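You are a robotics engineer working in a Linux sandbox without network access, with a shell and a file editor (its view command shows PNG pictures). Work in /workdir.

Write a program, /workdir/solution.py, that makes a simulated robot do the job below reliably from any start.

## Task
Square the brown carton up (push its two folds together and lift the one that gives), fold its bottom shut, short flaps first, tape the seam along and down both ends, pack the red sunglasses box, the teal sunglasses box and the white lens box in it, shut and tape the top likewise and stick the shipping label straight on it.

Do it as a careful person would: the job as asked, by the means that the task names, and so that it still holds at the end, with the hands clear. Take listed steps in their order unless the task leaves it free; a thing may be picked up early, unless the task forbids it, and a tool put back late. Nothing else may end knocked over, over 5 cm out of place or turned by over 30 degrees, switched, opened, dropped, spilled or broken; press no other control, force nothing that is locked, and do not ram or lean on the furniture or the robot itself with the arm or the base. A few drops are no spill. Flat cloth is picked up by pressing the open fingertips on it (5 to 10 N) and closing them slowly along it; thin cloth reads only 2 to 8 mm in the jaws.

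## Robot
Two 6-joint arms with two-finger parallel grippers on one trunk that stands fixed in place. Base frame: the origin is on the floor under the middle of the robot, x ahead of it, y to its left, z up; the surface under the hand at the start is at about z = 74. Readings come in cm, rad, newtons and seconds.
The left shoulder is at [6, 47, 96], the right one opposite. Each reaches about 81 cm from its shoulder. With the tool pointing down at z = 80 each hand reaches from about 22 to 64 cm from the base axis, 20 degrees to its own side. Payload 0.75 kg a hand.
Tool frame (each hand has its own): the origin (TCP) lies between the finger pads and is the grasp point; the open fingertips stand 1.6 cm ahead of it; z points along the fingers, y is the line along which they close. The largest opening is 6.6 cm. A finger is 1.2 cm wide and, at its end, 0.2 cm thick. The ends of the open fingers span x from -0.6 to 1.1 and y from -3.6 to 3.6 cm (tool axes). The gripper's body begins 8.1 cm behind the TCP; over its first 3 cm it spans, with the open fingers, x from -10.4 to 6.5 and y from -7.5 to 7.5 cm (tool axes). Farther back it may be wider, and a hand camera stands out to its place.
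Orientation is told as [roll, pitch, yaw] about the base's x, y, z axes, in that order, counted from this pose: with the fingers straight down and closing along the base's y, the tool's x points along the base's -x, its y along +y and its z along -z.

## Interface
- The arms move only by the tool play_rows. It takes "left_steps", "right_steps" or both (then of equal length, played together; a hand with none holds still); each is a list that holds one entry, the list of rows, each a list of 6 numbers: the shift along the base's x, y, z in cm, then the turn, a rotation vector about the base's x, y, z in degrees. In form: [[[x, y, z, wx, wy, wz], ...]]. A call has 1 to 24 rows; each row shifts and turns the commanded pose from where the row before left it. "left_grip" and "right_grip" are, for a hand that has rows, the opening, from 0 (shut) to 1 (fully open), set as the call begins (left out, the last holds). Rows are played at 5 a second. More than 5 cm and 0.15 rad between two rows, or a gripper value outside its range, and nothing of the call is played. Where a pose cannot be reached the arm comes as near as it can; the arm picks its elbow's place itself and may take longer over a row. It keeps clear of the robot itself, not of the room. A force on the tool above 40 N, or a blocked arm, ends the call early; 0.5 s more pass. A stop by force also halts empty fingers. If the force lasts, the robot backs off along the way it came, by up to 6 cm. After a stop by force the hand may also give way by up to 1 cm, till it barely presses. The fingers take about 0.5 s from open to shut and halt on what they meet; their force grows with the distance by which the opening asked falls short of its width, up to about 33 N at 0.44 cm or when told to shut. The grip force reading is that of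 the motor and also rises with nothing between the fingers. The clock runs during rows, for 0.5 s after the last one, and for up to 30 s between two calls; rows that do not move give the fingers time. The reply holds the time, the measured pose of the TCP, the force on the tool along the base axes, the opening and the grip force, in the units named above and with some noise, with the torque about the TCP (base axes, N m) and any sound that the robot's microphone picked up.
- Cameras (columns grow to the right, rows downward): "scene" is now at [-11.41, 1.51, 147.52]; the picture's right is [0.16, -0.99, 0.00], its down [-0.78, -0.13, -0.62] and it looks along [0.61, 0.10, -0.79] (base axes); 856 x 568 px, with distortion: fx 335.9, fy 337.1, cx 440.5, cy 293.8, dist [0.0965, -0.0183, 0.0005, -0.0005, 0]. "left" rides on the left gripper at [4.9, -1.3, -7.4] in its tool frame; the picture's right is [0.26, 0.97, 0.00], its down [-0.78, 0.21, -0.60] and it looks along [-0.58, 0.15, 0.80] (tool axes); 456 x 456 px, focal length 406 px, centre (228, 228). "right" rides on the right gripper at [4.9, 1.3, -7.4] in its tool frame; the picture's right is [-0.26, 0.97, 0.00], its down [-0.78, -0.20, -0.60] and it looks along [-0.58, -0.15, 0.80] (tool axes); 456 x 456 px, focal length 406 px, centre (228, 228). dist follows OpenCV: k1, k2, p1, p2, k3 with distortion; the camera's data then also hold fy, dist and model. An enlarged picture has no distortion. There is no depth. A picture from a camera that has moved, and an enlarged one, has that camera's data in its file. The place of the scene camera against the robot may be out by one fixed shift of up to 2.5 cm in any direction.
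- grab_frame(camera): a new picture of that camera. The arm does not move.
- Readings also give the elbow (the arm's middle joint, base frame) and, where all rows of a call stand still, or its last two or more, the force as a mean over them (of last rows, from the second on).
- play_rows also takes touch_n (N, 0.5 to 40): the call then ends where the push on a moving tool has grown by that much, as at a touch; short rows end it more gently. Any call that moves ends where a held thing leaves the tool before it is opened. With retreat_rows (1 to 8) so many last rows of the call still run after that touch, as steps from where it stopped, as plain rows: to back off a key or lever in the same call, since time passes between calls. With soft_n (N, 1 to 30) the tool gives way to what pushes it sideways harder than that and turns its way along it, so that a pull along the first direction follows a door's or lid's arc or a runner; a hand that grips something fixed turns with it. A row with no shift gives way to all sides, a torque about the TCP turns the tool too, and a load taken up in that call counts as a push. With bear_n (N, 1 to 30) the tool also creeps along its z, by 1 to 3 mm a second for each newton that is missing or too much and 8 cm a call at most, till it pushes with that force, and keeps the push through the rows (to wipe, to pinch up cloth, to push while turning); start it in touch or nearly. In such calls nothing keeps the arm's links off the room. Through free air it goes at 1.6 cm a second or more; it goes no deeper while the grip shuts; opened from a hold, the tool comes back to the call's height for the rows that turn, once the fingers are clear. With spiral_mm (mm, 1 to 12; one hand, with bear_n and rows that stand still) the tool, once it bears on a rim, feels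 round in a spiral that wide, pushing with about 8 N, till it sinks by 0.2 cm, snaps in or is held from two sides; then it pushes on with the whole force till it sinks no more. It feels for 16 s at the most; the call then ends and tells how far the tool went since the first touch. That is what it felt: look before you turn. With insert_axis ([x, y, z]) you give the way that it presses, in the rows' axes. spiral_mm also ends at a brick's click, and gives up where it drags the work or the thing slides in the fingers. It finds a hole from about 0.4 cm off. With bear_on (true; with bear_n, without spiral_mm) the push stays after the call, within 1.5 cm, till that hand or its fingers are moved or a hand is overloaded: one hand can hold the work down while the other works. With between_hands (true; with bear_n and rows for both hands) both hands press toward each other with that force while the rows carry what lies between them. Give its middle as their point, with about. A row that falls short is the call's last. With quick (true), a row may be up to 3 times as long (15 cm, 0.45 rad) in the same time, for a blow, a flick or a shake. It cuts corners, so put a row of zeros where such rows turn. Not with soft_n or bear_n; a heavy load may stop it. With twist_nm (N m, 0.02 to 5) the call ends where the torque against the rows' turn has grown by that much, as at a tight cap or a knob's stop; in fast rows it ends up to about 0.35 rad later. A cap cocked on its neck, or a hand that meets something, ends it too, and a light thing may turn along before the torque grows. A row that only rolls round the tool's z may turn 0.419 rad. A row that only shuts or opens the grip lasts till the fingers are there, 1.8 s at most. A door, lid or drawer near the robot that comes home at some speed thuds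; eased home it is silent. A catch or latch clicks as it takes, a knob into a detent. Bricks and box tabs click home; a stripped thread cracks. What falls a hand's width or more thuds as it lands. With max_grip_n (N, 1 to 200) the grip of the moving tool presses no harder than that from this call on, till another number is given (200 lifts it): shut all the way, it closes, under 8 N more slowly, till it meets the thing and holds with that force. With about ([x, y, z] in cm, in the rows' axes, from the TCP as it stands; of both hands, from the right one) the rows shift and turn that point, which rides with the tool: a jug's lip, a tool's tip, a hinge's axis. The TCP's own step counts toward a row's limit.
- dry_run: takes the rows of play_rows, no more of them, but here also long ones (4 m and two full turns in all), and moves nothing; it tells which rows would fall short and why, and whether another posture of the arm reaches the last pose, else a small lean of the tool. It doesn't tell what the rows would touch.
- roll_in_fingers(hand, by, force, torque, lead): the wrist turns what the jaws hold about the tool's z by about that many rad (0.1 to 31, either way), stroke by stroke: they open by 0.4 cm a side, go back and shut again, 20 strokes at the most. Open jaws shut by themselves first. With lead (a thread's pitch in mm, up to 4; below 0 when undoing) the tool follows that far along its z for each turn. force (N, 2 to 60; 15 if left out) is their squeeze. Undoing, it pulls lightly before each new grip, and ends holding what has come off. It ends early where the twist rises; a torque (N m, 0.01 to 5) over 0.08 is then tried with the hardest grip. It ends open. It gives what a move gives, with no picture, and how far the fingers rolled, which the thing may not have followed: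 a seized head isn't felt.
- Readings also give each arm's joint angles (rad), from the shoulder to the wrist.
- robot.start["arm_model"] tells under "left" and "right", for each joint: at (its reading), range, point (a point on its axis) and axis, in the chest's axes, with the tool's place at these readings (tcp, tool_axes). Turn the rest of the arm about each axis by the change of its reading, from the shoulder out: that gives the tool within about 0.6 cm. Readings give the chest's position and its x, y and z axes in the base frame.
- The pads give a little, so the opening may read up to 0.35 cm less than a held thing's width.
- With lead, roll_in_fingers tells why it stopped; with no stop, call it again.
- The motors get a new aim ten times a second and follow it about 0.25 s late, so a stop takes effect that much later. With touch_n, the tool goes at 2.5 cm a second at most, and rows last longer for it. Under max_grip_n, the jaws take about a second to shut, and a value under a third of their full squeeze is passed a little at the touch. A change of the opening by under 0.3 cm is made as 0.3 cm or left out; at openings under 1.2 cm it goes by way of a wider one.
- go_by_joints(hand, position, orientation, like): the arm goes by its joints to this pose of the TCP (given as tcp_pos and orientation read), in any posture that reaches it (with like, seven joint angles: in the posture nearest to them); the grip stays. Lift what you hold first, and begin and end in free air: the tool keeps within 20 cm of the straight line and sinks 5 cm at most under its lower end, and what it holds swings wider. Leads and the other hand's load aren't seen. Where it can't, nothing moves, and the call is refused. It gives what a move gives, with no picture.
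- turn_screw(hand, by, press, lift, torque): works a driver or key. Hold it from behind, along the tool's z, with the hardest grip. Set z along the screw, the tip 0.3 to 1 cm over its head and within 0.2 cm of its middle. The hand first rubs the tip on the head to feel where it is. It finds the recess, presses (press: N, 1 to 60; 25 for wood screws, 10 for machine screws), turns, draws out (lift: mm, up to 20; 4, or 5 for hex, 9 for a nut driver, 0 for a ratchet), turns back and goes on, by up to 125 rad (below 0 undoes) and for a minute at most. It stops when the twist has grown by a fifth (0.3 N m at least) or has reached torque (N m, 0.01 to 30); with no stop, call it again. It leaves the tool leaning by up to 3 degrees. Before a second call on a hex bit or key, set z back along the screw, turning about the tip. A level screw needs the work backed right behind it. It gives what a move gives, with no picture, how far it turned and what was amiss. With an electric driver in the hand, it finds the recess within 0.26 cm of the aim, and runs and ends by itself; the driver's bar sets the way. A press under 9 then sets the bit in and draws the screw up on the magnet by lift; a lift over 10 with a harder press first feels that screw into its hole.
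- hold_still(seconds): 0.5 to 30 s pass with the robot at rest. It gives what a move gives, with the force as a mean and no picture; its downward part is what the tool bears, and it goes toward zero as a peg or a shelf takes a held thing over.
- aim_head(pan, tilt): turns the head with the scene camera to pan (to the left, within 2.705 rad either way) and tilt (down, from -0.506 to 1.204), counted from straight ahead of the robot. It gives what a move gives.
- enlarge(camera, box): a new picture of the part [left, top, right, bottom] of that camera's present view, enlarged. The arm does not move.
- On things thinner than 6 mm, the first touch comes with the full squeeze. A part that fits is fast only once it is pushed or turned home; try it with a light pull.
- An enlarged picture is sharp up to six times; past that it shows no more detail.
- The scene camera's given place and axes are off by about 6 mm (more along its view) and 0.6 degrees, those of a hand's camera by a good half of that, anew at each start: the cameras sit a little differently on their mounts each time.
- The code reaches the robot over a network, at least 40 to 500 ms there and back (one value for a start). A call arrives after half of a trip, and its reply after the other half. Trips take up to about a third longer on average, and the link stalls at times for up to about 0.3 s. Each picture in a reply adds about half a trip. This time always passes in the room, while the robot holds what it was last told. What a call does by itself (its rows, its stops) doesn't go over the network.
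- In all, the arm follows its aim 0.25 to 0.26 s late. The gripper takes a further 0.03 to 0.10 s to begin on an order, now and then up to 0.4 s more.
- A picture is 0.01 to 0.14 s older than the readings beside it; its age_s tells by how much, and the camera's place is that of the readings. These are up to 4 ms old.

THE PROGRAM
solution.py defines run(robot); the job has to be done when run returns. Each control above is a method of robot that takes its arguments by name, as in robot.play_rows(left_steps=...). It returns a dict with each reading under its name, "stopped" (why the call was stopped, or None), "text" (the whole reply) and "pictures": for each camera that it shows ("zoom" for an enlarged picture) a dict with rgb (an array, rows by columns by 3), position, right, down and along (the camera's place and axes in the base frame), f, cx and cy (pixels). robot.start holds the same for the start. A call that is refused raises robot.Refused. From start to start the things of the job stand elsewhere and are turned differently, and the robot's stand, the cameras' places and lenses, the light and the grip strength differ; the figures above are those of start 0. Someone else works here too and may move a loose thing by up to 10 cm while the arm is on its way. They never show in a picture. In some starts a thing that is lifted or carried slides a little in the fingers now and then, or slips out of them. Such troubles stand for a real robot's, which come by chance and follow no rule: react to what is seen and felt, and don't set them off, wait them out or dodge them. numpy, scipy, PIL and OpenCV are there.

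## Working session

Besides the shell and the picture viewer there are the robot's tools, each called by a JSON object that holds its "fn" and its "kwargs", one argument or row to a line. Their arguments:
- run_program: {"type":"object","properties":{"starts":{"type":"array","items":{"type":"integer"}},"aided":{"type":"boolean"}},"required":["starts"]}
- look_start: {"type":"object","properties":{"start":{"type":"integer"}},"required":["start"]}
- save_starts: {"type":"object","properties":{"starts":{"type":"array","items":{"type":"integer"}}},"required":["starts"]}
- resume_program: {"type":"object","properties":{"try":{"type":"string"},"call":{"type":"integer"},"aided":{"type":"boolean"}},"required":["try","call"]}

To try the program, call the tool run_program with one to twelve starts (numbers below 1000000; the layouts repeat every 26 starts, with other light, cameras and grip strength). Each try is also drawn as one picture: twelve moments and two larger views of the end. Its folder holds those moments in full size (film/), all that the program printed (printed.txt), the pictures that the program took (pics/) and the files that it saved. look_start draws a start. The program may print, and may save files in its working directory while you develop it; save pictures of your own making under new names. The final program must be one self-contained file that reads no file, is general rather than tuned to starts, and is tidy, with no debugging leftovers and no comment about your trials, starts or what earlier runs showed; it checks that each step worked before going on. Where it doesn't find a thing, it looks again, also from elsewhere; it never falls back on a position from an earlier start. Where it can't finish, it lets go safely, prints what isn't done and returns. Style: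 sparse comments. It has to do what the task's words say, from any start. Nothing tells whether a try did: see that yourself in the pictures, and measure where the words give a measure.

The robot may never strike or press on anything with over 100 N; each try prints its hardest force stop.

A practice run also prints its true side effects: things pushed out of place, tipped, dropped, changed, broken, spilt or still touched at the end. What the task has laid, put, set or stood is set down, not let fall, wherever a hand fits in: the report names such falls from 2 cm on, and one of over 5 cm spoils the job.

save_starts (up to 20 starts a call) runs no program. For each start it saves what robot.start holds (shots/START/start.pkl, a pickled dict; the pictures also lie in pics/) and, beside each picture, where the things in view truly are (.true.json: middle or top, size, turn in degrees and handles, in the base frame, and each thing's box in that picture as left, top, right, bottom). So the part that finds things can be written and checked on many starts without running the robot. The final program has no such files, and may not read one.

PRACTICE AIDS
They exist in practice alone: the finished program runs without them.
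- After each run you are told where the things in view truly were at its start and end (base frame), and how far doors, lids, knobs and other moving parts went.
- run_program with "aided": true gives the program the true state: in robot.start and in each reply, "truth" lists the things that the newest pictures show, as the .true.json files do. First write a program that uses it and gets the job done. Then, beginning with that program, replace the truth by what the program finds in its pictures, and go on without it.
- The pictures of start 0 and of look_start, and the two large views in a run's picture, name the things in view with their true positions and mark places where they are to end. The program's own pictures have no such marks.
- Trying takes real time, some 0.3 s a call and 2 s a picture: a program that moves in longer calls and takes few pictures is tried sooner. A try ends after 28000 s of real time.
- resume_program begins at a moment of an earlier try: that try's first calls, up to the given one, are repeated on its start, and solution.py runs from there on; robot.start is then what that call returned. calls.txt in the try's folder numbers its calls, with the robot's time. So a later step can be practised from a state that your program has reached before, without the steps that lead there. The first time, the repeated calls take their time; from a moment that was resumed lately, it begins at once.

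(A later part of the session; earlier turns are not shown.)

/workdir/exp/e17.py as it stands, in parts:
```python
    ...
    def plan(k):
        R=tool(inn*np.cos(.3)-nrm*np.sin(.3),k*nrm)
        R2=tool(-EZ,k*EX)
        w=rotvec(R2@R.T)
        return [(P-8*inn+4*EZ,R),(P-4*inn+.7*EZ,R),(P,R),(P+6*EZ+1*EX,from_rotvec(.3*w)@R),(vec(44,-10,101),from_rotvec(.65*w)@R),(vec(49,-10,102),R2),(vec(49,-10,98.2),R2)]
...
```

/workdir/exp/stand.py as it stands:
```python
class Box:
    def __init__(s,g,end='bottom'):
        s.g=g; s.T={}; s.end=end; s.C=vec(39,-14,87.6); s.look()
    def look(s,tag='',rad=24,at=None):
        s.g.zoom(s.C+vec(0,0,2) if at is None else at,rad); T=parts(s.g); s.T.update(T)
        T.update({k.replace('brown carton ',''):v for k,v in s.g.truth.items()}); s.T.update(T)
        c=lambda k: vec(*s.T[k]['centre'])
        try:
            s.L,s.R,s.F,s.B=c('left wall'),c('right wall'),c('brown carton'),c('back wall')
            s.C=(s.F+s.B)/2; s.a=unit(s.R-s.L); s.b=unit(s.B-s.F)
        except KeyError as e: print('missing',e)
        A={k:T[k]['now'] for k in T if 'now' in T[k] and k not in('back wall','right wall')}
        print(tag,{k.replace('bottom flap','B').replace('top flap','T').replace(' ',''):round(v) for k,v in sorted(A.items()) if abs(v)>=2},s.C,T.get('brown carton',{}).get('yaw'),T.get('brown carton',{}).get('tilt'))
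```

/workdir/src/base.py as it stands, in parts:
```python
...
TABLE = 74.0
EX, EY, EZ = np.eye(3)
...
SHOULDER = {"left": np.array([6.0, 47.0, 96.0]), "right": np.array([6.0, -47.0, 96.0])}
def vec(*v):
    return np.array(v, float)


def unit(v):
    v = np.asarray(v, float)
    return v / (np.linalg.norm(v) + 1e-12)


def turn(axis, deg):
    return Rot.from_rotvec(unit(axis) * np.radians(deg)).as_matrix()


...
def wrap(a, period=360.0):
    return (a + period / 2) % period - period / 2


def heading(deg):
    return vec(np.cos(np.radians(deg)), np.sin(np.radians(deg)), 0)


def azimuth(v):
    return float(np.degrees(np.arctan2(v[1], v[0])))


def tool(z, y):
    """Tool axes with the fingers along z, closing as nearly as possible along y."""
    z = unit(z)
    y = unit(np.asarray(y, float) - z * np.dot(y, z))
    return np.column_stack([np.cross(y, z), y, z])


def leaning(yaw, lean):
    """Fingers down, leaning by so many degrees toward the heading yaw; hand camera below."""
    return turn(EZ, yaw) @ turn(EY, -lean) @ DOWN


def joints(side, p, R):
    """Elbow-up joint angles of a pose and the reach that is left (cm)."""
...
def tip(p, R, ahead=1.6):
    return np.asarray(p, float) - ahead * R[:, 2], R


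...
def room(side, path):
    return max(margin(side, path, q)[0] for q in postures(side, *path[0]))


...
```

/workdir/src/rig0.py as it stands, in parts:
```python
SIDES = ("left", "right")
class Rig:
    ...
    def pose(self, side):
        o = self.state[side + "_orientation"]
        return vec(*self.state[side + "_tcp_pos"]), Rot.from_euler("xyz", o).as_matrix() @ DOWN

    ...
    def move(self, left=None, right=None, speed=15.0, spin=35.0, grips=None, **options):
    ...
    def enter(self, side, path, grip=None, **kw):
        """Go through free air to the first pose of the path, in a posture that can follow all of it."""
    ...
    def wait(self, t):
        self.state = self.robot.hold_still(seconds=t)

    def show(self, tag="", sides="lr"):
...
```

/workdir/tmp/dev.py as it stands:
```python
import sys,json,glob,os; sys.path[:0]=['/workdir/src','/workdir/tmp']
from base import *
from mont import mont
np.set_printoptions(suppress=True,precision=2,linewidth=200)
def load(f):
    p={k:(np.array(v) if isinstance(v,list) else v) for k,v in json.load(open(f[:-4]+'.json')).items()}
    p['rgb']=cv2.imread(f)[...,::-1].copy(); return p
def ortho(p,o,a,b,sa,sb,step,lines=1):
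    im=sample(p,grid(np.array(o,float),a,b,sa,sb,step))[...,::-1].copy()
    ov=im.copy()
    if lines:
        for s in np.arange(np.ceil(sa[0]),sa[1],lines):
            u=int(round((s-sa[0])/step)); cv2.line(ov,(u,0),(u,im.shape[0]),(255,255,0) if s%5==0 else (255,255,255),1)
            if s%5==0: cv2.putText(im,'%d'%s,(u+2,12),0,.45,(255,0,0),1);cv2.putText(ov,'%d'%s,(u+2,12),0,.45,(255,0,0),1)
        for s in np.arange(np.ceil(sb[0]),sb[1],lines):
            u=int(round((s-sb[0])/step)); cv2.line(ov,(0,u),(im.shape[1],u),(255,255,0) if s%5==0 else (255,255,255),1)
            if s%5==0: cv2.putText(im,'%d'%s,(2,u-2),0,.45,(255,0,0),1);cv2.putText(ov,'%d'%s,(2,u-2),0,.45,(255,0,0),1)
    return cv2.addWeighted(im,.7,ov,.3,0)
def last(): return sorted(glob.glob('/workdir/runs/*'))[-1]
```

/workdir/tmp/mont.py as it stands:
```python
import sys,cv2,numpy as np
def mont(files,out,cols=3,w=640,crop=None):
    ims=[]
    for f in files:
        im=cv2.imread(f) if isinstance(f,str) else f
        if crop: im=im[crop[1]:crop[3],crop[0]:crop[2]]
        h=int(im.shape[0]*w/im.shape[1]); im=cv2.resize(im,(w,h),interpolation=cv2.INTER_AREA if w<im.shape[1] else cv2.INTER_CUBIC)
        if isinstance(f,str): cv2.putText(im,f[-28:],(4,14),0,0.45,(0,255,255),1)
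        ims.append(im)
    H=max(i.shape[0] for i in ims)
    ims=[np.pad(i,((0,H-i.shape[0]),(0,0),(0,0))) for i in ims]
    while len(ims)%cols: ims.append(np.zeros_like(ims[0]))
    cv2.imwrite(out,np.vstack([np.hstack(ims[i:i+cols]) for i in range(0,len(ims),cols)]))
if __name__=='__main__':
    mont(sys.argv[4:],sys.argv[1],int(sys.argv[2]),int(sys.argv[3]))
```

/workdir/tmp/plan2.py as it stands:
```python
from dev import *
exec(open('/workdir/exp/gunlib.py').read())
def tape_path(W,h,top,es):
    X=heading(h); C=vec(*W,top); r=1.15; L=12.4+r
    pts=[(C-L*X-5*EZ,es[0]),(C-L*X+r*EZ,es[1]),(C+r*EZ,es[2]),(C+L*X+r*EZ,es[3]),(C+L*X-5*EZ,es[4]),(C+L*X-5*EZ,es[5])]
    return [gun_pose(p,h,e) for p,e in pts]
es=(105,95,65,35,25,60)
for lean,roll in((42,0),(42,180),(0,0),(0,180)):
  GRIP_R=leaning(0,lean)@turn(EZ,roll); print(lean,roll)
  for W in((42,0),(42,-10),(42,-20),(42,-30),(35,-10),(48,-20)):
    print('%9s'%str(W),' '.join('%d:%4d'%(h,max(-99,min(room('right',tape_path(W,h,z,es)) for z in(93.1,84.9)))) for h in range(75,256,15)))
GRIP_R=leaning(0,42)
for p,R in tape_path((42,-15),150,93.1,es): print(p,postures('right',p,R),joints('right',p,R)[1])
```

```bash
cd /workdir
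cat > src/plan.py <<'E'


def hand_balls(side, gap):
    """The gripper as balls (x, y, z, radius) in its own axes; the last two centimetres of the fingers are left out."""
    balls = [(-0.1 * d, k * (gap / 2 + 0.8 * r), 1.6 - d, r) for k in (-1, 1) for d, r in ((3.2, 0.9), (5.3, 1.4), (7.6, 1.8))]
    balls += [(x, y, -9.8, 1.8) for x in (-0.7, 0.7) for y in (-5.7, -2.9, 0, 2.9, 5.7)]
    balls += [(x, y, -10.2, 2.0) for x in (-8.4, -5.4) for y in (-0.6, 0.6)]
    balls += [(4.9, -1.3 if side == "left" else 1.3, -8.0, 1.7), (0, 0, -13.5, 3.4), (0, 0, -17, 3.4), (0, 0, -20.5, 3.6)]
    return np.array(balls)


def arm_balls(side, p, R, gap):
    balls = hand_balls(side, gap)
    balls[:, :3] = p + balls[:, :3] @ R.T
    q = joints(side, p, R)[0]
    elbow = SHOULDER[side] + 30.594 * (heading(np.degrees(q[0])) * np.sin(q[1] + 0.1974) + EZ * np.cos(q[1] + 0.1974))
    fore = np.linspace(p - 20 * R[:, 2], elbow, 6)[1:]
    return np.vstack([balls, np.c_[fore, np.full(5, 3.4)]])


def block(centre, axes, size):
    return np.asarray(centre, float), np.asarray(axes, float), np.asarray(size, float) / 2


def clearance(balls, blocks=(), other=None):
    least = (balls[:, 2] - balls[:, 3]).min() - TABLE
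    for c, A, half in blocks:
        d = np.abs((balls[:, :3] - c) @ A) - half
        least = min(least, (np.linalg.norm(np.maximum(d, 0), axis=1) + np.minimum(d.max(1), 0) - balls[:, 3]).min())
    if other is not None:
        d = np.linalg.norm(balls[:, None, :3] - other[:, :3], axis=2) - balls[:, None, 3] - other[:, 3]
        least = min(least, d.min() - 1.5)
    return least


def merit(side, path, blocks=(), gap=0.0, others=None, enough=2.0):
    """How well a path suits the arm: the lesser of its clearance (cm) and a tenth of its joints' room (degrees)."""
    least = enough
    for i, (p, R) in enumerate(path):
        least = min(least, 1.2 * joints(side, p, R)[1],
                    clearance(arm_balls(side, p, R, gap), blocks, None if others is None else others[min(i, len(others) - 1)]))
        if least < -3:
            return least
    return min(least, room(side, path) / 10)


class Carton:
    """The carton as it stands: its middle, its heading, the height of its upper rim and the angle of its walls."""
    LONG, WIDE, FLAP, BOARD = 12.0, 8.5, 8.5, 0.36

    def __init__(self, x, y, yaw, rim, corner=90.0):
        self.middle, self.yaw, self.corner = vec(x, y, rim), yaw, corner
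        self.a, self.b = heading(yaw), heading(yaw + corner)

    def hinge(self, kind, k):
        """The middle of a flap's crease, the way into the carton from there and half the crease."""
        if kind == "short":
            return self.middle + k * self.LONG * self.a - 0.4 * EZ, k * np.cross(EZ, self.b), self.WIDE * self.b
        return self.middle + k * self.WIDE * self.b, -k * np.cross(EZ, self.a), self.LONG * self.a

    def on_flap(self, kind, k, angle, out, along=0.0):
        """A point on the outer face of a flap that is folded in by this angle."""
        H, u, half = self.hinge(kind, k)
        s, c = np.sin(np.radians(angle)), np.cos(np.radians(angle))
        return H + along * unit(half) + out * (s * u + c * EZ) + self.BOARD * (s * EZ - c * u)

    def flap(self, kind, k, angle=0.0):
        H, u, half = self.hinge(kind, k)
        d = np.sin(np.radians(angle)) * u + np.cos(np.radians(angle)) * EZ
        axes = np.column_stack([unit(half), d, np.cross(unit(half), d)])
        return block(H + d * self.FLAP / 2, axes, (2 * np.linalg.norm(half), self.FLAP, 0.7))

    def walls(self):
        out = []
        for kind in ("short", "long"):
            for k in (-1, 1):
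                H, u, half = self.hinge(kind, k)
                size = 2 * np.linalg.norm(half), H[2] - TABLE, 0.7
                out.append(block(H - EZ * size[1] / 2, np.column_stack([unit(half), EZ, u]), size))
        return out
E
cat > tmp/plan3.py <<'E'
from dev import *
exec(open('/workdir/src/plan.py').read())
import itertools,time
def opts(side,K,kind,k,ts,blocks,r=6.5,others=None):
    out=[]
    H,u,_=K.hinge(kind,k)
    for hd,lean,roll,al in itertools.product(range(-90,91,15),(10,20,30,40,50),range(0,360,45),(0,)):
        R=leaning(azimuth(u)+hd,lean)@turn(EZ,roll)
        path=[tip(K.on_flap(kind,k,t,r,al),R) for t in ts]
        out.append((round(merit(side,path,blocks,others=others),2),hd,lean,roll,al))
    out.sort(reverse=True); return out[:6]
for x,y,yaw in((42,-10,-35),(42,-10,-60),(42,-10,-90)):
    K=Carton(x,y,yaw,92.7); bl=K.walls()+[K.flap('long',k) for k in(-1,1)]; print(x,y,yaw); t0=time.time()
    for side,k in(('left',-1),('right',1)):
        print(' short',side,opts(side,K,'short',k,(-10,45,90,115),bl,5.5))
    for side,k in(('left',1),('right',-1)):
        print(' long',side,opts(side,K,'long',k,(-10,45,90),K.walls(),5.5))
    print(time.time()-t0)
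E
cd tmp; python3 plan3.py | sed 's/np.float64//g'
```

```text
42 -10 -35
 short left [((1.79), 0, 20, 135, 0), ((1.1), -15, 30, 45, 0), ((1.04), 0, 40, 0, 0), ((0.9), 0, 30, 225, 0), ((0.9), 0, 30, 135, 0), ((0.74), 0, 30, 315, 0)]
 short right [((1.18), -30, 20, 90, 0), ((1.05), -75, 10, 45, 0), ((0.52), -60, 10, 45, 0), ((0.49), -45, 10, 90, 0), ((0.44), -45, 10, 0, 0), ((0.37), -30, 30, 90, 0)]
 long left [(2.0, 90, 50, 315, 0), (2.0, 90, 50, 45, 0), (2.0, 90, 40, 315, 0), (2.0, 90, 40, 270, 0), (2.0, 90, 40, 180, 0), (2.0, 90, 40, 135, 0)]
 long right [(2.0, 90, 50, 45, 0), (2.0, 90, 40, 270, 0), (2.0, 90, 40, 225, 0), (2.0, 90, 40, 180, 0), (2.0, 90, 40, 135, 0), (2.0, 90, 40, 90, 0)]
3.109076499938965
42 -10 -60
 short left [((1.79), 0, 20, 225, 0), ((1.79), 0, 20, 135, 0), ((1.18), 30, 20, 270, 0), ((1.1), -15, 30, 45, 0), ((1.04), 0, 40, 0, 0), ((0.9), 0, 30, 225, 0)]
 short right [((1.79), 0, 20, 225, 0), ((1.79), 0, 20, 135, 0), ((1.2), 60, 10, 0, 0), ((1.18), -30, 20, 90, 0), ((1.1), 15, 30, 315, 0), ((1.05), -75, 10, 45, 0)]
 long left [(2.0, 90, 50, 315, 0), (2.0, 90, 50, 45, 0), (2.0, 90, 40, 315, 0), (2.0, 90, 40, 270, 0), (2.0, 90, 40, 225, 0), (2.0, 90, 40, 135, 0)]
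 long right [(2.0, 90, 50, 315, 0), (2.0, 90, 50, 45, 0), (2.0, 90, 40, 315, 0), (2.0, 90, 40, 270, 0), (2.0, 90, 40, 225, 0), (2.0, 90, 40, 180, 0)]
3.3040313720703125
42 -10 -90
 short left [((1.79), 0, 20, 225, 0), ((1.18), 30, 20, 270, 0), ((1.1), -15, 30, 45, 0), ((1.04), 0, 40, 0, 0), ((0.9), 0, 30, 225, 0), ((0.9), 0, 30, 135, 0)]
 short right [((1.79), 0, 20, 135, 0), ((1.53), 0, 20, 225, 0), ((1.2), 60, 10, 0, 0), ((1.18), -30, 20, 90, 0), ((1.1), 15, 30, 315, 0), ((1.05), -75, 10, 45, 0)]
 long left [((-3.08), 90, 50, 315, 0), ((-3.08), 90, 50, 270, 0), ((-3.08), 90, 50, 225, 0), ((-3.08), 90, 50, 180, 0), ((-3.08), 90, 50, 135, 0), ((-3.08), 90, 50, 90, 0)]
 long right [(2.0, 90, 50, 315, 0), (2.0, 90, 50, 45, 0), (2.0, 90, 40, 315, 0), (2.0, 90, 40, 270, 0), (2.0, 90, 40, 225, 0), (2.0, 90, 40, 180, 0)]
3.2639830112457275
```

```bash
cd /workdir; cat > mk.sh <<'E'
#!/bin/bash
cd /workdir; cat src/base.py src/plan.py src/rig0.py $@ > solution.py; python3 -m py_compile solution.py
E
cat >> exp/stand.py <<'E'
    def model(s,rim=92.7):
        return Carton(s.C[0],s.C[1],azimuth(s.a),rim,wrap(azimuth(s.b)-azimuth(s.a)))
import itertools
def pusher(side,K,kind,k,ts,blocks,r=5.5,others=None):
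    H,u,_=K.hinge(kind,k); best=None
    for hd,lean,roll in itertools.product(range(-90,91,15),(10,20,30,40,50),range(0,360,45)):
        R=leaning(azimuth(u)+hd,lean)@turn(EZ,roll)
        m=merit(side,[tip(K.on_flap(kind,k,t,r),R) for t in ts],blocks,others=others)-abs(hd)/200-abs(lean*np.cos(np.radians(hd))-28)/60
        if best is None or m>best[0]: best=(m,R,hd,lean,roll)
    print('  ',side,kind,round(best[0],2),best[2:]); return best[1]
def push_pair(g,B,K,kind,ks,blocks,stops,r=5.5):
    ts=(-15,45,90,max(stops))
    RL=pusher('left',K,kind,ks[0],ts,blocks,r)
    L=lambda t,rr=r:tip(K.on_flap(kind,ks[0],t,rr),RL)
    RR=pusher('right',K,kind,ks[1],ts,blocks,r,[arm_balls('left',*L(t),0) for t in ts])
    R=lambda t,rr=r:tip(K.on_flap(kind,ks[1],t,rr),RR)
    for s,f in(('left',L),('right',R)): g.enter(s,[(f(-30)[0]+9*EZ,f(0)[1]),f(-30),f(90)],0)
    g.move(left=L(-30),right=R(-30),speed=8); last=-20
    for t in stops:
        ts=np.linspace(last,t,int(abs(t-last)/15)+2)[1:]; last=t
        g.move(left=[L(x) for x in ts],right=[R(x) for x in ts],speed=4); B.look(t); g.show()
    g.move(**{s:(g.aim[s][0]+5*EZ,None) for s in SIDES},speed=4)
    g.move(**{s:(g.aim[s][0]-12*g.aim[s][1][:,2],None) for s in SIDES}); B.look('free')
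E
cat > exp/e23.py <<'E'
def run(robot):
    g=Rig(robot); B=Box(g)
    g.move(right=(vec(40,-38,112),leaning(90,20)@turn(EZ,180)))
    p,R=g.pose('left'); Q=turn(EZ,52); d=Q@(p-B.C); d[2]=0
    g.move(left=(p+2.5*EZ,R),speed=4); P=vec(42,-8,p[2])+d
    g.move(left=(P+2.5*EZ,Q@R),speed=4,spin=15); g.move(left=(P-.3*EZ,Q@R),speed=3); g.show('down','l')
    g.move(left=g.aim['left'],grips={'left':.6}); g.move(left=(P+12*EZ-3*Q@R[:,2],None)); B.look('stood')
    K=B.model()
    push_pair(g,B,K,'short',(-1,1),K.walls()+[K.flap('long',k) for k in(-1,1)],(20,60,90,112))
E
./mk.sh exp/cart.py exp/stand.py exp/e23.py; tail -1 runs/031_start5/calls.txt
```

```text
107 198.0 s enlarge
```

{"fn": "resume_program", "kwargs": {
  "try": "031_start5",
  "call": 107,
  "aided": true
}}

```text
start 5: the program ran to its end; ended at 239 s after 24 calls; force stops 0; side effects: none; picture: runs/032_start5/film.png
truly, at the start (base frame, cm): brown carton middle [49.9, -6.0, 74.2], turned -90.0 degrees; red sunglasses box middle [38.6, 12.4, 76.1], turned -156.0 degrees; brown carton inside top [45.4, -6.0, 82.8], turned -90.0 degrees; teal sunglasses box middle [40.8, 28.2, 76.1], turned 39.0 degrees; white lens box middle [66.0, 11.1, 76.0], turned -141.0 degrees; shipping label middle [65.9, 24.0, 81.5], turned -90.0 degrees; brown carton left bottom flap middle [40.9, -2.5, 74.9], turned to 0.0 degrees (shut 90.0, open 0.0); brown carton front bottom flap middle [40.5, -6.0, 74.2], turned to 0.0 degrees (shut 90.0, open 0.0); brown carton left wall middle [49.9, -2.5, 74.9], turned to 2.0 degrees (shut 90.0, open 0.0); brown carton back bottom flap middle [40.5, -23.0, 75.2], turned to 0.0 degrees (shut 90.0, open 0.0); brown carton right bottom flap middle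 [40.9, -26.5, 74.5], turned to -0.0 degrees (shut 90.0, open 0.0); label feeder middle [68.5, 24.0, 77.7], turned -90.0 degrees; brown carton back wall middle [49.9, -23.0, 75.2], turned to 178.0 degrees (shut 90.0, open 0.0); brown carton left top flap middle [58.9, -2.5, 74.9], turned to 0.0 degrees (shut 90.0, open 0.0); brown carton front top flap middle [59.3, -6.0, 74.2], turned to 0.0 degrees (shut 90.0, open 0.0); brown carton back top flap middle [59.3, -23.0, 75.2], turned to 0.0 degrees (shut 90.0, open 0.0)
truly, at the end (base frame, cm): brown carton middle [38.7, -18.5, 87.6], turned -4.0 degrees; red sunglasses box middle [38.2, 13.0, 76.1], turned -153.0 degrees; brown carton inside top [39.3, -9.8, 92.1], turned -4.0 degrees; teal sunglasses box middle [40.8, 28.2, 76.1], turned 39.0 degrees; white lens box middle [66.3, 11.4, 76.0], turned -138.0 degrees; shipping label middle [65.9, 24.0, 81.5], turned -90.0 degrees; brown carton right bottom flap middle [56.0, -12.4, 96.6], turned to 7.7 degrees (shut 90.0, open 0.0); brown carton left bottom flap middle [32.3, -11.0, 96.6], turned to 1.6 degrees (shut 90.0, open 0.0); brown carton front bottom flap middle [38.7, -18.5, 97.0], turned to -0.3 degrees (shut 90.0, open 0.0); brown carton back bottom flap middle [49.9, -5.0, 97.0], turned to -2.9 degrees (shut 90.0, open 0.0); brown carton right wall middle [56.4, -12.8, 87.6], turned to 53.0 degrees (shut 90.0, open 0.0); brown carton left wall middle [32.2, -10.9, 87.6], turned to 53.0 degrees (shut 90.0, open 0.0); brown carton back wall middle [49.9, -5.2, 87.6], turned to 127.0 degrees (shut 90.0, open 0.0); brown carton right top flap middle [56.4, -12.8, 78.7], turned to 0.1 degrees (shut 90.0, open 0.0); brown carton left top flap middle [32.2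, -10.9, 78.7], turned to -0.2 degrees (shut 90.0, open 0.0); brown carton front top flap middle [38.7, -18.5, 78.3], turned to -0.4 degrees (shut 90.0, open 0.0)
truly, parts that move: brown carton left bottom flap turns from 90 (shut) to 0 (open) degrees: 0 at the start, 0 to 14.4 on the way, 1.6 at the end; brown carton front bottom flap turns from 90 (shut) to 0 (open) degrees: 0 at the start, -3.2 to 0.8 on the way, -0.3 at the end; brown carton left wall turns from 90 (shut) to 0 (open) degrees: 2 at the start, 2 to 133.7 on the way, 53 at the end; brown carton back bottom flap turns from 90 (shut) to 0 (open) degrees: 0 at the start, -6.5 to 0.8 on the way, -2.9 at the end; brown carton right bottom flap turns from 90 (shut) to 0 (open) degrees: -0 at the start, -0 to 37.1 on the way, 7.7 at the end; brown carton back wall turns from 90 (shut) to 0 (open) degrees: 178 at the start, 46.3 to 178 on the way, 127 at the end; brown carton left top flap turns from 90 (shut) to 0 (open) degrees: 0 at the start, -0.2 to 0 on the way, -0.2 at the end; brown carton front top flap turns from 90 (shut) to 0 (open) degrees: 0 at the start, -5.9 to 0.4 on the way, -0.4 at the end
 {'leftwall': 94, 'rightB': 23} [ 40.   -11.35  87.7 ] -91.0 90
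down t=211 | l p[ 33.  -13.   98.9] e[ 0.01 -0.46  0.78] r[ 0.3 -1.2 -0.1] F[ 2.  -7.4  9.3] g0.25 q[-22.  65.  34.]
stood {'leftwall': 77, 'rightB': 11} [ 44.7 -10.3  87.6] -39.0 90
   left short 1.87 (0, 20, 225)
   right short 1.12 (-30, 30, 90)
   hop left direct 0 options [24, -2]
20 {'backB': -6, 'frontB': -3, 'leftB': 14, 'leftwall': 69, 'rightB': 21} [46.15 -8.95 87.6 ] -27.0 90
 t=227 | l p[35.5 -3.3 98.3] e[-0.58  0.11 -0.82] r[ 0.9  0.7 -0.4] F[-6.6  7.4  0. ] g0.00 q[ -3.  71. 143.] | r p[ 53.6 -18.4  97. ] e[ 0.47 -0.89 -1.95] r[-1.1  1.9 -0.5] F[ 9.1 -1.1  2.2] g0.00 q[29. 82. 12.]
60 {'backB': -6, 'leftB': 3, 'leftwall': 29, 'rightB': 8} [ 45.1 -10.1  87.6] -5.0 90
 t=230 | l p[37.5 -5.8 96.2] e[-0.46 -0.   -0.68] r[ 0.7  0.5 -0.3] F[-4.5  7.8  0.3] g0.00 q[ -2.  74. 142.] | r p[ 51.4 -15.5  94.9] e[ 0.17 -0.36 -1.83] r[-1.2  2.  -0.3] F[6.8 0.9 2.1] g0.00 q[29. 76. 12.]
90 {'backB': -6, 'frontB': -2, 'frontT': -3, 'leftB': 3, 'leftwall': 22, 'rightB': 7} [ 45.   -10.25  87.6 ] 0.0 90
 t=232 | l p[38.2 -6.6 93.7] e[-0.26  0.01 -0.43] r[ 0.5  0.4 -0.1] F[-1.5  0.7  2.8] g0.00 q[ -2.  72. 142.] | r p[ 50.9 -14.7  94.1] e[ 0.24 -0.27  0.02] r[ 0.2  0.6 -0.8] F[ 5.9  0.  10.9] g0.00 q[30. 71. 11.]
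112 {'backB': -4, 'frontT': -6, 'leftB': 3, 'leftwall': 21, 'rightB': 6} [ 45.05 -10.    87.6 ] 0.0 90
 t=234 | l p[38.3 -6.5 92.1] e[-0.02 -0.17  0.06] r[-0.3 -0.   0.2] F[ 3.4 -4.2 12.4] g0.00 q[ -3.  67. 143.] | r p[ 51.  -14.3  94. ] e[0.1  0.3  2.09] r[ 1.8 -0.8 -0.6] F[ 1.9 -1.9 21. ] g0.00 q[32. 69.  9.]
free {'backB': -3, 'leftwall': 53, 'rightB': 8} [ 44.3  -11.85  87.6 ] -4.0 90
```

```bash
cd /workdir; cat > exp/e24.py <<'E'
def run(robot):
    g=Rig(robot); B=Box(g); K=B.model(); off=2.5
    d=12*K.a+off*K.b; S=Carton(*K.middle[:2],azimuth(d)-np.degrees(np.arctan2(off,12)),92.7)
    def at(M,k,t,roll,r=5.5,back=0):
        u=M.hinge('short',k)[1]; z=unit(-EZ+np.tan(np.radians(np.interp(t,[0,70],[12,25])))*u+.25*EX); R=tool(z,roll*u)
        P=M.on_flap('short',k,t,r,k*off)-back*u+.5*EZ
        return tip(P+2.0*roll*R[:,1],R)
    ro={}
    for s,k in(('left',-1),('right',1)):
        ro[s]=max((1,-1),key=lambda q:room(s,[at(K,k,0,q,13,2),at(K,k,0,q),at(S,k,70,q)]))
        g.enter(s,[at(K,k,0,ro[s],14,2),at(K,k,0,ro[s]),at(S,k,70,ro[s])],.6)
    both=lambda M,t,**kw:dict(left=at(M,-1,t,ro['left'],**kw),right=at(M,1,t,ro['right'],**kw))
    g.move(**both(K,0,back=2),speed=6); g.move(**both(K,0),speed=3); B.look('touch')
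    for t in(5,15,30,45,60,75):
        g.move(**both(S,t),speed=3); B.look(t)
    g.show()
E
./mk.sh exp/cart.py exp/stand.py exp/e24.py
```

```text
(no output)
```

{"fn": "resume_program", "kwargs": {
  "try": "028_start5",
  "call": 56,
  "aided": true
}}

```text
start 5: the program ran to its end; ended at 139 s after 20 calls; force stops 0; side effects: parcel left bottom is still touched; parcel right bottom is still touched; picture: runs/033_start5/film.png
truly, at the start (base frame, cm): brown carton middle [49.9, -6.0, 74.2], turned -90.0 degrees; red sunglasses box middle [38.6, 12.4, 76.1], turned -156.0 degrees; brown carton inside top [45.4, -6.0, 82.8], turned -90.0 degrees; teal sunglasses box middle [40.8, 28.2, 76.1], turned 39.0 degrees; white lens box middle [66.0, 11.1, 76.0], turned -141.0 degrees; shipping label middle [65.9, 24.0, 81.5], turned -90.0 degrees; brown carton left bottom flap middle [40.9, -2.5, 74.9], turned to 0.0 degrees (shut 90.0, open 0.0); brown carton front bottom flap middle [40.5, -6.0, 74.2], turned to 0.0 degrees (shut 90.0, open 0.0); brown carton left wall middle [49.9, -2.5, 74.9], turned to 2.0 degrees (shut 90.0, open 0.0); brown carton back bottom flap middle [40.5, -23.0, 75.2], turned to 0.0 degrees (shut 90.0, open 0.0); brown carton right bottom flap middle [40.9, -26.5, 74.5], turned to -0.0 degrees (shut 90.0, open 0.0); label feeder middle [68.5, 24.0, 77.7], turned -90.0 degrees; brown carton back wall middle [49.9, -23.0, 75.2], turned to 178.0 degrees (shut 90.0, open 0.0); brown carton left top flap middle [58.9, -2.5, 74.9], turned to 0.0 degrees (shut 90.0, open 0.0); brown carton front top flap middle [59.3, -6.0, 74.2], turned to 0.0 degrees (shut 90.0, open 0.0); brown carton back top flap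 middle [59.3, -23.0, 75.2], turned to 0.0 degrees (shut 90.0, open 0.0)
truly, at the end (base frame, cm): brown carton middle [30.6, -15.4, 87.6], turned -89.0 degrees; red sunglasses box middle [38.4, 12.6, 76.1], turned -156.0 degrees; brown carton inside top [39.3, -15.3, 92.1], turned -89.0 degrees; teal sunglasses box middle [40.8, 28.2, 76.1], turned 39.0 degrees; white lens box middle [66.3, 11.4, 76.0], turned -138.0 degrees; brown carton left bottom flap middle [39.5, -5.9, 94.4], turned to 61.9 degrees (shut 90.0, open 0.0); brown carton right bottom flap middle [38.9, -22.8, 94.5], turned to 59.4 degrees (shut 90.0, open 0.0); brown carton front bottom flap middle [30.1, -15.4, 97.0], turned to -7.2 degrees (shut 90.0, open 0.0); brown carton back bottom flap middle [48.5, -13.3, 97.0], turned to -8.1 degrees (shut 90.0, open 0.0); brown carton left wall middle [39.1, -2.2, 87.6], turned to 96.3 degrees (shut 90.0, open 0.0); brown carton right wall middle [39.4, -26.5, 87.6], turned to 96.3 degrees (shut 90.0, open 0.0); brown carton back wall middle [47.9, -13.3, 87.6], turned to 83.7 degrees (shut 90.0, open 0.0); brown carton left top flap middle [39.1, -2.1, 78.7], turned to -0.3 degrees (shut 90.0, open 0.0); brown carton right top flap middle [39.4, -26.5, 78.7], turned to 0.7 degrees (shut 90.0, open 0.0); brown carton front top flap middle [30.7, -15.4, 78.3], turned to 0.8 degrees (shut 90.0, open 0.0); brown carton back top flap middle [47.9, -13.3, 78.3], turned to -0.0 degrees (shut 90.0, open 0.0)
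truly, parts that move: brown carton left bottom flap turns from 90 (shut) to 0 (open) degrees: 0 at the start, 0 to 61.9 on the way, 61.9 at the end; brown carton front bottom flap turns from 90 (shut) to 0 (open) degrees: 0 at the start, -7.2 to 1.2 on the way, -7.2 at the end; brown carton left wall turns from 90 (shut) to 0 (open) degrees: 2 at the start, 2 to 98.8 on the way, 96.3 at the end; brown carton back bottom flap turns from 90 (shut) to 0 (open) degrees: 0 at the start, -8.1 to 1.4 on the way, -8.1 at the end; brown carton right bottom flap turns from 90 (shut) to 0 (open) degrees: -0 at the start, -0 to 59.4 on the way, 59.4 at the end; brown carton back wall turns from 90 (shut) to 0 (open) degrees: 178 at the start, 81.2 to 178 on the way, 83.7 at the end; brown carton left top flap turns from 90 (shut) to 0 (open) degrees: 0 at the start, -0.3 to 0 on the way, -0.3 at the end; brown carton front top flap turns from 90 (shut) to 0 (open) degrees: 0 at the start, 0 to 1.3 on the way, 0.8 at the end
 {'leftwall': 76} [ 38.45 -14.6   87.6 ] -92.0 90
   hop left direct -60 options [-1, -6]
touch {'leftwall': 76} [ 38.45 -14.6   87.6 ] -92.0 90
5 {'leftwall': 79, 'rightB': 3} [ 38.6 -14.2  87.6] -93.0 90
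15 {'leftB': 6, 'leftwall': 87, 'rightB': 8} [ 38.7 -14.3  87.6] -93.0 90
30 {'leftB': 15, 'leftwall': 94, 'rightB': 18} [ 39.   -14.35  87.6 ] -93.0 90
45 {'backB': -3, 'frontB': -3, 'leftB': 31, 'leftwall': 99, 'rightB': 31} [ 39.2 -14.4  87.6] -91.0 90
60 {'backB': -6, 'frontB': -5, 'leftB': 48, 'leftwall': 98, 'rightB': 46} [ 39.2  -14.35  87.6 ] -90.0 90
75 {'backB': -8, 'frontB': -7, 'leftB': 62, 'leftwall': 96, 'rightB': 59} [ 39.25 -14.35  87.6 ] -89.0 90
 t=139 | l p[36.3 -8.4 97. ] e[0.54 0.4  0.2 ] r[ 0.3 -0.6  0.2] F[ 2.8  1.1 12.2] g4.00 q[   1.   62. -125.] | r p[ 40.7 -20.9  97.8] e[ 0.65 -0.52  0.98] r[ 0.3 -1.3 -0.3] F[ 1.7 -5.2 10.1] g4.00 q[18. 44. 21.]
```

```bash
cd /workdir; tail -1 runs/033_start5/calls.txt; cat >> exp/stand.py <<'E'
def padder(side,K,kind,k,ts,blocks,r=5.5,others=None,gap=4.0,al=0):
    H,u,half=K.hinge(kind,k); best=None
    for lean,sl,q in itertools.product((10,20,30),range(-50,51,10),(1,-1)):
        R=tool(-EZ+np.tan(np.radians(lean))*u+np.tan(np.radians(sl))*unit(half),q*u)
        f=lambda t,rr=r,R=R,q=q:tip(K.on_flap(kind,k,t,rr,al)+gap/2*q*R[:,1],R)
        m=merit(side,[f(t) for t in ts],blocks,gap,others)-abs(sl)/100-abs(lean-20)/30
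        if best is None or m>best[0]: best=(m,f,lean,sl,q)
    print('  ',side,kind,round(best[0],2),best[2:]); return best[1]
def pad_pair(g,B,K,kind,ks,blocks,stops,r=5.5,gap=4.0,als=(0,0),leave=True):
    ts=(-15,45,max(stops))
    L=padder('left',K,kind,ks[0],ts,blocks,r,gap=gap,al=als[0])
    R=padder('right',K,kind,ks[1],ts,blocks,r,[arm_balls('left',*L(t),gap) for t in ts],gap=gap,al=als[1])
    for s,f in(('left',L),('right',R)): g.enter(s,[(f(-20)[0]+9*EZ,f(0)[1]),f(-20),f(60)],gap/6.6)
    g.move(left=L(-20),right=R(-20),speed=8); last=-20
    for t in stops:
        ts=np.linspace(last,t,int(abs(t-last)/15)+2)[1:]; last=t
        g.move(left=[L(x) for x in ts],right=[R(x) for x in ts],speed=4); B.look(t)
    g.show()
    if leave:
        g.move(**{s:(g.aim[s][0]+6*EZ,None) for s in SIDES},speed=4)
        g.move(**{s:(g.aim[s][0]-12*g.aim[s][1][:,2],None) for s in SIDES}); B.look('free')
E
cat > exp/e25.py <<'E'
def run(robot):
    g=Rig(robot); B=Box(g)
    g.move(**{s:(g.aim[s][0]-12*g.aim[s][1][:,2],None) for s in SIDES}); B.look('free')
    K=B.model(); K.corner=90; K.b=heading(K.yaw+90)
    push_pair(g,B,K,'short',(-1,1),K.walls()+[K.flap('long',k) for k in(-1,1)],(75,95,115))
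    K=B.model()
    pad_pair(g,B,K,'long',(-1,1),K.walls(),(20,50,75,90,100),r=5,gap=3,als=(0,0))
E
./mk.sh exp/cart.py exp/stand.py exp/e25.py
```

```text
76 139.0 s enlarge
```

{"fn": "resume_program", "kwargs": {
  "try": "033_start5",
  "call": 76,
  "aided": true
}}

```text
start 5: the program ran to its end; ended at 191 s after 34 calls; force stops 0; side effects: none; picture: runs/034_start5/film.png
truly, at the start (base frame, cm): brown carton middle [49.9, -6.0, 74.2], turned -90.0 degrees; red sunglasses box middle [38.6, 12.4, 76.1], turned -156.0 degrees; brown carton inside top [45.4, -6.0, 82.8], turned -90.0 degrees; teal sunglasses box middle [40.8, 28.2, 76.1], turned 39.0 degrees; white lens box middle [66.0, 11.1, 76.0], turned -141.0 degrees; shipping label middle [65.9, 24.0, 81.5], turned -90.0 degrees; brown carton left bottom flap middle [40.9, -2.5, 74.9], turned to 0.0 degrees (shut 90.0, open 0.0); brown carton front bottom flap middle [40.5, -6.0, 74.2], turned to 0.0 degrees (shut 90.0, open 0.0); brown carton left wall middle [49.9, -2.5, 74.9], turned to 2.0 degrees (shut 90.0, open 0.0); brown carton back bottom flap middle [40.5, -23.0, 75.2], turned to 0.0 degrees (shut 90.0, open 0.0); brown carton right bottom flap middle [40.9, -26.5, 74.5], turned to -0.0 degrees (shut 90.0, open 0.0); label feeder middle [68.5, 24.0, 77.7], turned -90.0 degrees; brown carton back wall middle [49.9, -23.0, 75.2], turned to 178.0 degrees (shut 90.0, open 0.0); brown carton left top flap middle [58.9, -2.5, 74.9], turned to 0.0 degrees (shut 90.0, open 0.0); brown carton front top flap middle [59.3, -6.0, 74.2], turned to 0.0 degrees (shut 90.0, open 0.0); brown carton back top flap middle [59.3, -23.0, 75.2], turned to 0.0 degrees (shut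 90.0, open 0.0)
truly, at the end (base frame, cm): brown carton middle [25.3, -13.5, 87.1], turned -90.0 degrees; red sunglasses box middle [38.4, 12.6, 76.1], turned -156.0 degrees; brown carton inside top [33.8, -13.4, 91.8], turned -90.0 degrees; teal sunglasses box middle [40.8, 28.2, 76.1], turned 39.0 degrees; white lens box middle [66.3, 11.4, 76.0], turned -138.0 degrees; shipping label middle [65.9, 24.0, 81.5], turned -90.0 degrees; brown carton back bottom flap middle [42.3, -14.1, 97.0], turned to 0.4 degrees (shut 90.0, open 0.0); brown carton right bottom flap middle [33.9, -22.1, 94.0], turned to 63.4 degrees (shut 90.0, open 0.0); brown carton front bottom flap middle [24.9, -13.5, 96.5], turned to -1.4 degrees (shut 90.0, open 0.0); brown carton back wall middle [42.6, -14.1, 87.6], turned to 92.3 degrees (shut 90.0, open 0.0); brown carton left bottom flap middle [33.6, -5.6, 93.7], turned to 67.8 degrees (shut 90.0, open 0.0); brown carton right wall middle [33.9, -26.0, 87.4], turned to 87.7 degrees (shut 90.0, open 0.0); brown carton left wall middle [34.0, -1.6, 87.4], turned to 87.7 degrees (shut 90.0, open 0.0); brown carton back top flap middle [42.9, -14.1, 78.3], turned to 0.2 degrees (shut 90.0, open 0.0); brown carton right top flap middle [34.2, -25.9, 78.4], turned to 1.2 degrees (shut 90.0, open 0.0); brown carton front top flap middle [25.5, -13.5, 77.7], turned to -0.4 degrees (shut 90.0, open 0.0)
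truly, parts that move: brown carton left bottom flap turns from 90 (shut) to 0 (open) degrees: 0 at the start, 0 to 127.6 on the way, 67.8 at the end; brown carton front bottom flap turns from 90 (shut) to 0 (open) degrees: 0 at the start, -7.2 to 1.2 on the way, -1.4 at the end; brown carton left wall turns from 90 (shut) to 0 (open) degrees: 2 at the start, 2 to 98.8 on the way, 87.7 at the end; brown carton back bottom flap turns from 90 (shut) to 0 (open) degrees: 0 at the start, -8.1 to 1.4 on the way, 0.4 at the end; brown carton right bottom flap turns from 90 (shut) to 0 (open) degrees: -0 at the start, -0 to 117.7 on the way, 63.4 at the end; brown carton back wall turns from 90 (shut) to 0 (open) degrees: 178 at the start, 81.2 to 178 on the way, 92.3 at the end; brown carton left top flap turns from 90 (shut) to 0 (open) degrees: 0 at the start, -0.3 to 3.4 on the way, 0.5 at the end; brown carton front top flap turns from 90 (shut) to 0 (open) degrees: 0 at the start, -0.4 to 1.4 on the way, -0.4 at the end
 {'backB': -8, 'frontB': -7, 'leftB': 62, 'leftwall': 96, 'rightB': 60} [ 39.25 -14.35  87.6 ] -89.0 90
free {'leftB': 31, 'leftwall': 93, 'rightB': 30} [ 37.55 -14.35  87.4 ] -91.0 89
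   left short 1.08 (0, 20, 225)
   right short 1.66 (0, 20, 225)
   hop left direct -93 options [12, 6]
75 {'leftB': 73, 'leftwall': 89, 'rightB': 77} [ 37.85 -13.6   87.4 ] -91.0 89
 t=160 | l p[38.1 -6.5 95.1] e[ 0.46  0.53 -0.47] r[1.1 0.6 0.3] F[-3.8  9.5  2.2] g0.00 q[ 11.  83. 100.] | r p[ 37.2 -21.6  95.1] e[-0.2   0.03 -0.47] r[ 0.2 -0.8 -0.5] F[-0.5 -4.2  5.7] g0.00 q[ 20.  57. 158.]
95 {'leftB': 102, 'leftT': 2, 'leftwall': 88, 'rightB': 98} [ 37.85 -13.55  87.4 ] -91.0 89
 t=162 | l p[38.1 -6.9 92.5] e[ 0.46  0.41 -1.15] r[1.1 0.6 0.6] F[ 4.  -2.2  5. ] g0.00 q[ 11.  79. 100.] | r p[ 37.3 -21.2  93.4] e[-0.11  0.21 -0.3 ] r[ 0.6 -0.9 -0.6] F[ 2.1 -1.9  5.7] g0.00 q[ 21.  54. 157.]
115 {'leftB': 128, 'leftT': 3, 'leftwall': 88, 'rightB': 118} [ 37.8  -13.35  87.4 ] -92.0 89
 t=164 | l p[37.4 -6.9 89.4] e[-0.25  0.02 -2.4 ] r[ 1.9  1.5 -0.1] F[ 3.8 -7.4  3. ] g0.00 q[12. 74. 98.] | r p[ 37.2 -21.1  91.5] e[-0.26  0.66 -0.34] r[ 1.  -0.9 -0.4] F[0.2 1.9 5.1] g0.00 q[ 23.  50. 155.]
free {'leftB': 68, 'leftwall': 89, 'rightB': 64} [ 37.9  -13.75  87.4 ] -91.0 89
   left long 1.7 (20, 30, 1)
   right long 1.34 (20, -40, -1)
   hop left direct -7 options [11, -1]
20 {'leftB': 68, 'leftwall': 87, 'rightB': 64} [ 36.45 -13.8   87.45] -90.0 88
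50 {'leftB': 68, 'leftwall': 87, 'rightB': 63} [ 34.2 -13.7  87.4] -90.0 88
75 {'leftB': 68, 'leftwall': 87, 'rightB': 63} [ 34.2 -13.7  87.4] -90.0 88
90 {'leftB': 68, 'leftwall': 87, 'rightB': 63} [ 34.2 -13.7  87.4] -90.0 88
100 {'leftB': 68, 'leftwall': 88, 'rightB': 63} [ 34.1  -13.7   87.35] -90.0 88
 t=187 | l p[ 29.4 -13.2 104.7] e[0. 0. 0.] r[0. 0. 0.] F[ 0.1  1.7 -0.1] g2.99 q[ -7.  90. -17.] | r p[ 42.  -15.4  97.3] e[0. 0. 0.] r[0. 0. 0.] F[5.3 1.5 8.3] g2.99 q[46. 75. 97.] left hand out of reach, approached as far as the arm can: row 2 (row 2: joint 3 at its end (1 is at the shoulder); short by 0.8 cm and 0.017 rad)
free {'leftB': 68, 'leftwall': 88, 'rightB': 63} [ 33.95 -13.8   87.35] -90.0 88
```

```bash
cd /workdir; grep -n "" runs/034_start5/calls.txt | sed -n 84,96p; cat > exp/e26.py <<'E'
def run(robot):
    g=Rig(robot); B=Box(g)
    low={s:g.pose(s) for s in SIDES}; low['left'][0][2]+=.8
    def up(): g.move(**{s:(low[s][0]+9*EZ-2*low[s][1][:,2],None) for s in SIDES},speed=4); B.look('up'); g.wait(10); B.look('+10s')
    def down(dz=0): g.move(**{s:(low[s][0]+dz*EZ,None) for s in SIDES},speed=4); B.look('down')
    g.wait(10); B.look('held 10'); up()
    down(); up()
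    down(); g.wait(30); g.wait(30); B.look('held 60'); up()
    down(-1.5); g.show(); up()
E
./mk.sh exp/cart.py exp/stand.py exp/e26.py
```

```text
84:84 156.6 s play_rows
85:85 160.4 s play_rows
86:86 160.7 s enlarge
87:87 162.5 s play_rows
88:88 162.8 s enlarge
89:89 164.5 s play_rows
90:90 164.8 s enlarge
91:91 167.4 s play_rows
92:92 168.8 s play_rows
93:93 169.1 s enlarge
94:94 171.9 s go_by_joints
95:95 173.1 s play_rows
96:96 175.5 s play_rows
```

{"fn": "resume_program", "kwargs": {
  "try": "034_start5",
  "call": 90,
  "aided": true
}}

```text
start 5: the program ran to its end; ended at 311 s after 29 calls; force stops 0; side effects: none; picture: runs/035_start5/film.png
truly, at the start (base frame, cm): brown carton middle [49.9, -6.0, 74.2], turned -90.0 degrees; red sunglasses box middle [38.6, 12.4, 76.1], turned -156.0 degrees; brown carton inside top [45.4, -6.0, 82.8], turned -90.0 degrees; teal sunglasses box middle [40.8, 28.2, 76.1], turned 39.0 degrees; white lens box middle [66.0, 11.1, 76.0], turned -141.0 degrees; shipping label middle [65.9, 24.0, 81.5], turned -90.0 degrees; brown carton left bottom flap middle [40.9, -2.5, 74.9], turned to 0.0 degrees (shut 90.0, open 0.0); brown carton front bottom flap middle [40.5, -6.0, 74.2], turned to 0.0 degrees (shut 90.0, open 0.0); brown carton left wall middle [49.9, -2.5, 74.9], turned to 2.0 degrees (shut 90.0, open 0.0); brown carton back bottom flap middle [40.5, -23.0, 75.2], turned to 0.0 degrees (shut 90.0, open 0.0); brown carton right bottom flap middle [40.9, -26.5, 74.5], turned to -0.0 degrees (shut 90.0, open 0.0); label feeder middle [68.5, 24.0, 77.7], turned -90.0 degrees; brown carton back wall middle [49.9, -23.0, 75.2], turned to 178.0 degrees (shut 90.0, open 0.0);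 brown carton left top flap middle [58.9, -2.5, 74.9], turned to 0.0 degrees (shut 90.0, open 0.0); brown carton front top flap middle [59.3, -6.0, 74.2], turned to 0.0 degrees (shut 90.0, open 0.0); brown carton back top flap middle [59.3, -23.0, 75.2], turned to 0.0 degrees (shut 90.0, open 0.0)
truly, at the end (base frame, cm): brown carton middle [28.7, -11.9, 87.2], turned -93.0 degrees; red sunglasses box middle [38.4, 12.6, 76.1], turned -156.0 degrees; brown carton inside top [37.3, -12.4, 91.9], turned -93.0 degrees; teal sunglasses box middle [40.8, 28.2, 76.1], turned 39.0 degrees; white lens box middle [66.3, 11.4, 76.0], turned -138.0 degrees; shipping label middle [65.9, 24.0, 81.5], turned -90.0 degrees; brown carton left bottom flap middle [37.6, -4.7, 92.9], turned to 79.8 degrees (shut 90.0, open 0.0); brown carton right bottom flap middle [36.9, -20.7, 93.4], turned to 72.7 degrees (shut 90.0, open 0.0); brown carton front bottom flap middle [28.4, -11.9, 96.6], turned to -1.4 degrees (shut 90.0, open 0.0); brown carton back bottom flap middle [45.9, -13.4, 97.0], turned to -1.4 degrees (shut 90.0, open 0.0); brown carton left wall middle [38.1, -0.5, 87.5], turned to 88.2 degrees (shut 90.0, open 0.0); brown carton right wall middle [36.6, -24.8, 87.4], turned to 88.2 degrees (shut 90.0, open 0.0); brown carton back wall middle [46.0, -13.4, 87.7], turned to 91.8 degrees (shut 90.0, open 0.0); brown carton left top flap middle [38.3, -0.6, 78.5], turned to 1.9 degrees (shut 90.0, open 0.0); brown carton right top flap middle [36.9, -24.7, 78.4], turned to 0.9 degrees (shut 90.0, open 0.0); brown carton front top flap middle [28.9, -11.9, 77.8], turned to -0.4 degrees (shut 90.0, open 0.0)
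truly, parts that move: brown carton left bottom flap turns from 90 (shut) to 0 (open) degrees: 0 at the start, 0 to 132 on the way, 79.8 at the end; brown carton front bottom flap turns from 90 (shut) to 0 (open) degrees: 0 at the start, -7.2 to 0 on the way, -1.4 at the end; brown carton left wall turns from 90 (shut) to 0 (open) degrees: 2 at the start, 2 to 96.3 on the way, 88.2 at the end; brown carton back bottom flap turns from 90 (shut) to 0 (open) degrees: 0 at the start, -8.1 to 0 on the way, -1.4 at the end; brown carton right bottom flap turns from 90 (shut) to 0 (open) degrees: -0 at the start, -0 to 120.7 on the way, 72.7 at the end; brown carton back wall turns from 90 (shut) to 0 (open) degrees: 178 at the start, 83.7 to 178 on the way, 91.8 at the end; brown carton left top flap turns from 90 (shut) to 0 (open) degrees: 0 at the start, -0.3 to 3.8 on the way, 1.9 at the end; brown carton front top flap turns from 90 (shut) to 0 (open) degrees: 0 at the start, -0.4 to 1.4 on the way, -0.4 at the end
 {'leftB': 128, 'leftT': 3, 'leftwall': 88, 'rightB': 118} [ 37.8  -13.35  87.4 ] -92.0 89
held 10 {'leftB': 127, 'leftT': 3, 'leftwall': 88, 'rightB': 121} [ 37.8  -13.35  87.4 ] -92.0 89
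up {'leftB': 76, 'leftwall': 89, 'rightB': 73} [ 37.85 -13.85  87.4 ] -91.0 89
+10s {'leftB': 76, 'leftwall': 89, 'rightB': 73} [ 37.85 -13.85  87.4 ] -91.0 89
down {'leftB': 129, 'leftwall': 88, 'rightB': 97} [ 37.85 -13.75  87.4 ] -91.0 89
up {'leftB': 77, 'leftwall': 88, 'rightB': 73} [ 37.75 -13.4   87.45] -92.0 89
+10s {'leftB': 77, 'leftwall': 88, 'rightB': 73} [ 37.75 -13.4   87.45] -92.0 89
down {'leftB': 132, 'leftwall': 88, 'rightB': 97} [ 37.75 -13.5   87.4 ] -91.0 89
held 60 {'leftB': 126, 'leftwall': 89, 'rightB': 102} [ 37.7  -13.4   87.45] -92.0 89
up {'leftB': 80, 'leftwall': 89, 'rightB': 73} [ 37.6  -13.3   87.45] -92.0 89
+10s {'leftB': 80, 'leftwall': 89, 'rightB': 73} [ 37.6  -13.3   87.45] -92.0 89
down {'leftB': 132, 'leftT': 4, 'leftwall': 88, 'rightB': 112} [ 37.65 -13.05  87.4 ] -92.0 89
 t=295 | l p[37.4 -6.7 88.7] e[ 0.    0.21 -0.02] r[0.3 0.2 0.5] F[ 3.1 -6.1  8.3] g0.00 q[12. 69. 98.] | r p[ 37.4 -21.3  92.4] e[ 0.28 -0.17  2.42] r[ 1.5 -2.5 -0.4] F[-0.3 -1.   7.3] g0.00 q[ 22.  52. 155.]
up {'leftB': 80, 'leftwall': 88, 'rightB': 73} [ 37.35 -12.65  87.45] -93.0 89
+10s {'leftB': 80, 'leftwall': 88, 'rightB': 73} [ 37.35 -12.65  87.45] -93.0 89
```

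```bash
cd /workdir; python3 - <<'E'
s=open('exp/stand.py').read()
s=s.replace("m=merit(side,[f(t) for t in ts],blocks,gap,others)","m=merit(side,[(f(-20)[0]+6*EZ,R)]+[f(t) for t in ts],blocks,gap,others)").replace("[(f(-20)[0]+9*EZ,f(0)[1]),f(-20),f(60)]","[(f(-20)[0]+6*EZ,f(0)[1]),f(-20),f(60)]").replace("[arm_balls('left',*L(t),gap) for t in ts]","[arm_balls('left',*L(t),gap) for t in (-20,)+ts]")
open('exp/stand.py','w').write(s)
E
cat > exp/e27.py <<'E'
def run(robot):
    g=Rig(robot); B=Box(g); K=B.model()
    pad_pair(g,B,K,'long',(-1,1),K.walls(),(10,30,50,75,90,100),r=5.5,gap=3,als=(-3,-3),leave=False)
    g.wait(10)
    g.move(**{s:(g.aim[s][0]+7*EZ,None) for s in SIDES},speed=4); B.look('free')
E
./mk.sh exp/cart.py exp/stand.py exp/e27.py
```

```text
(no output)
```

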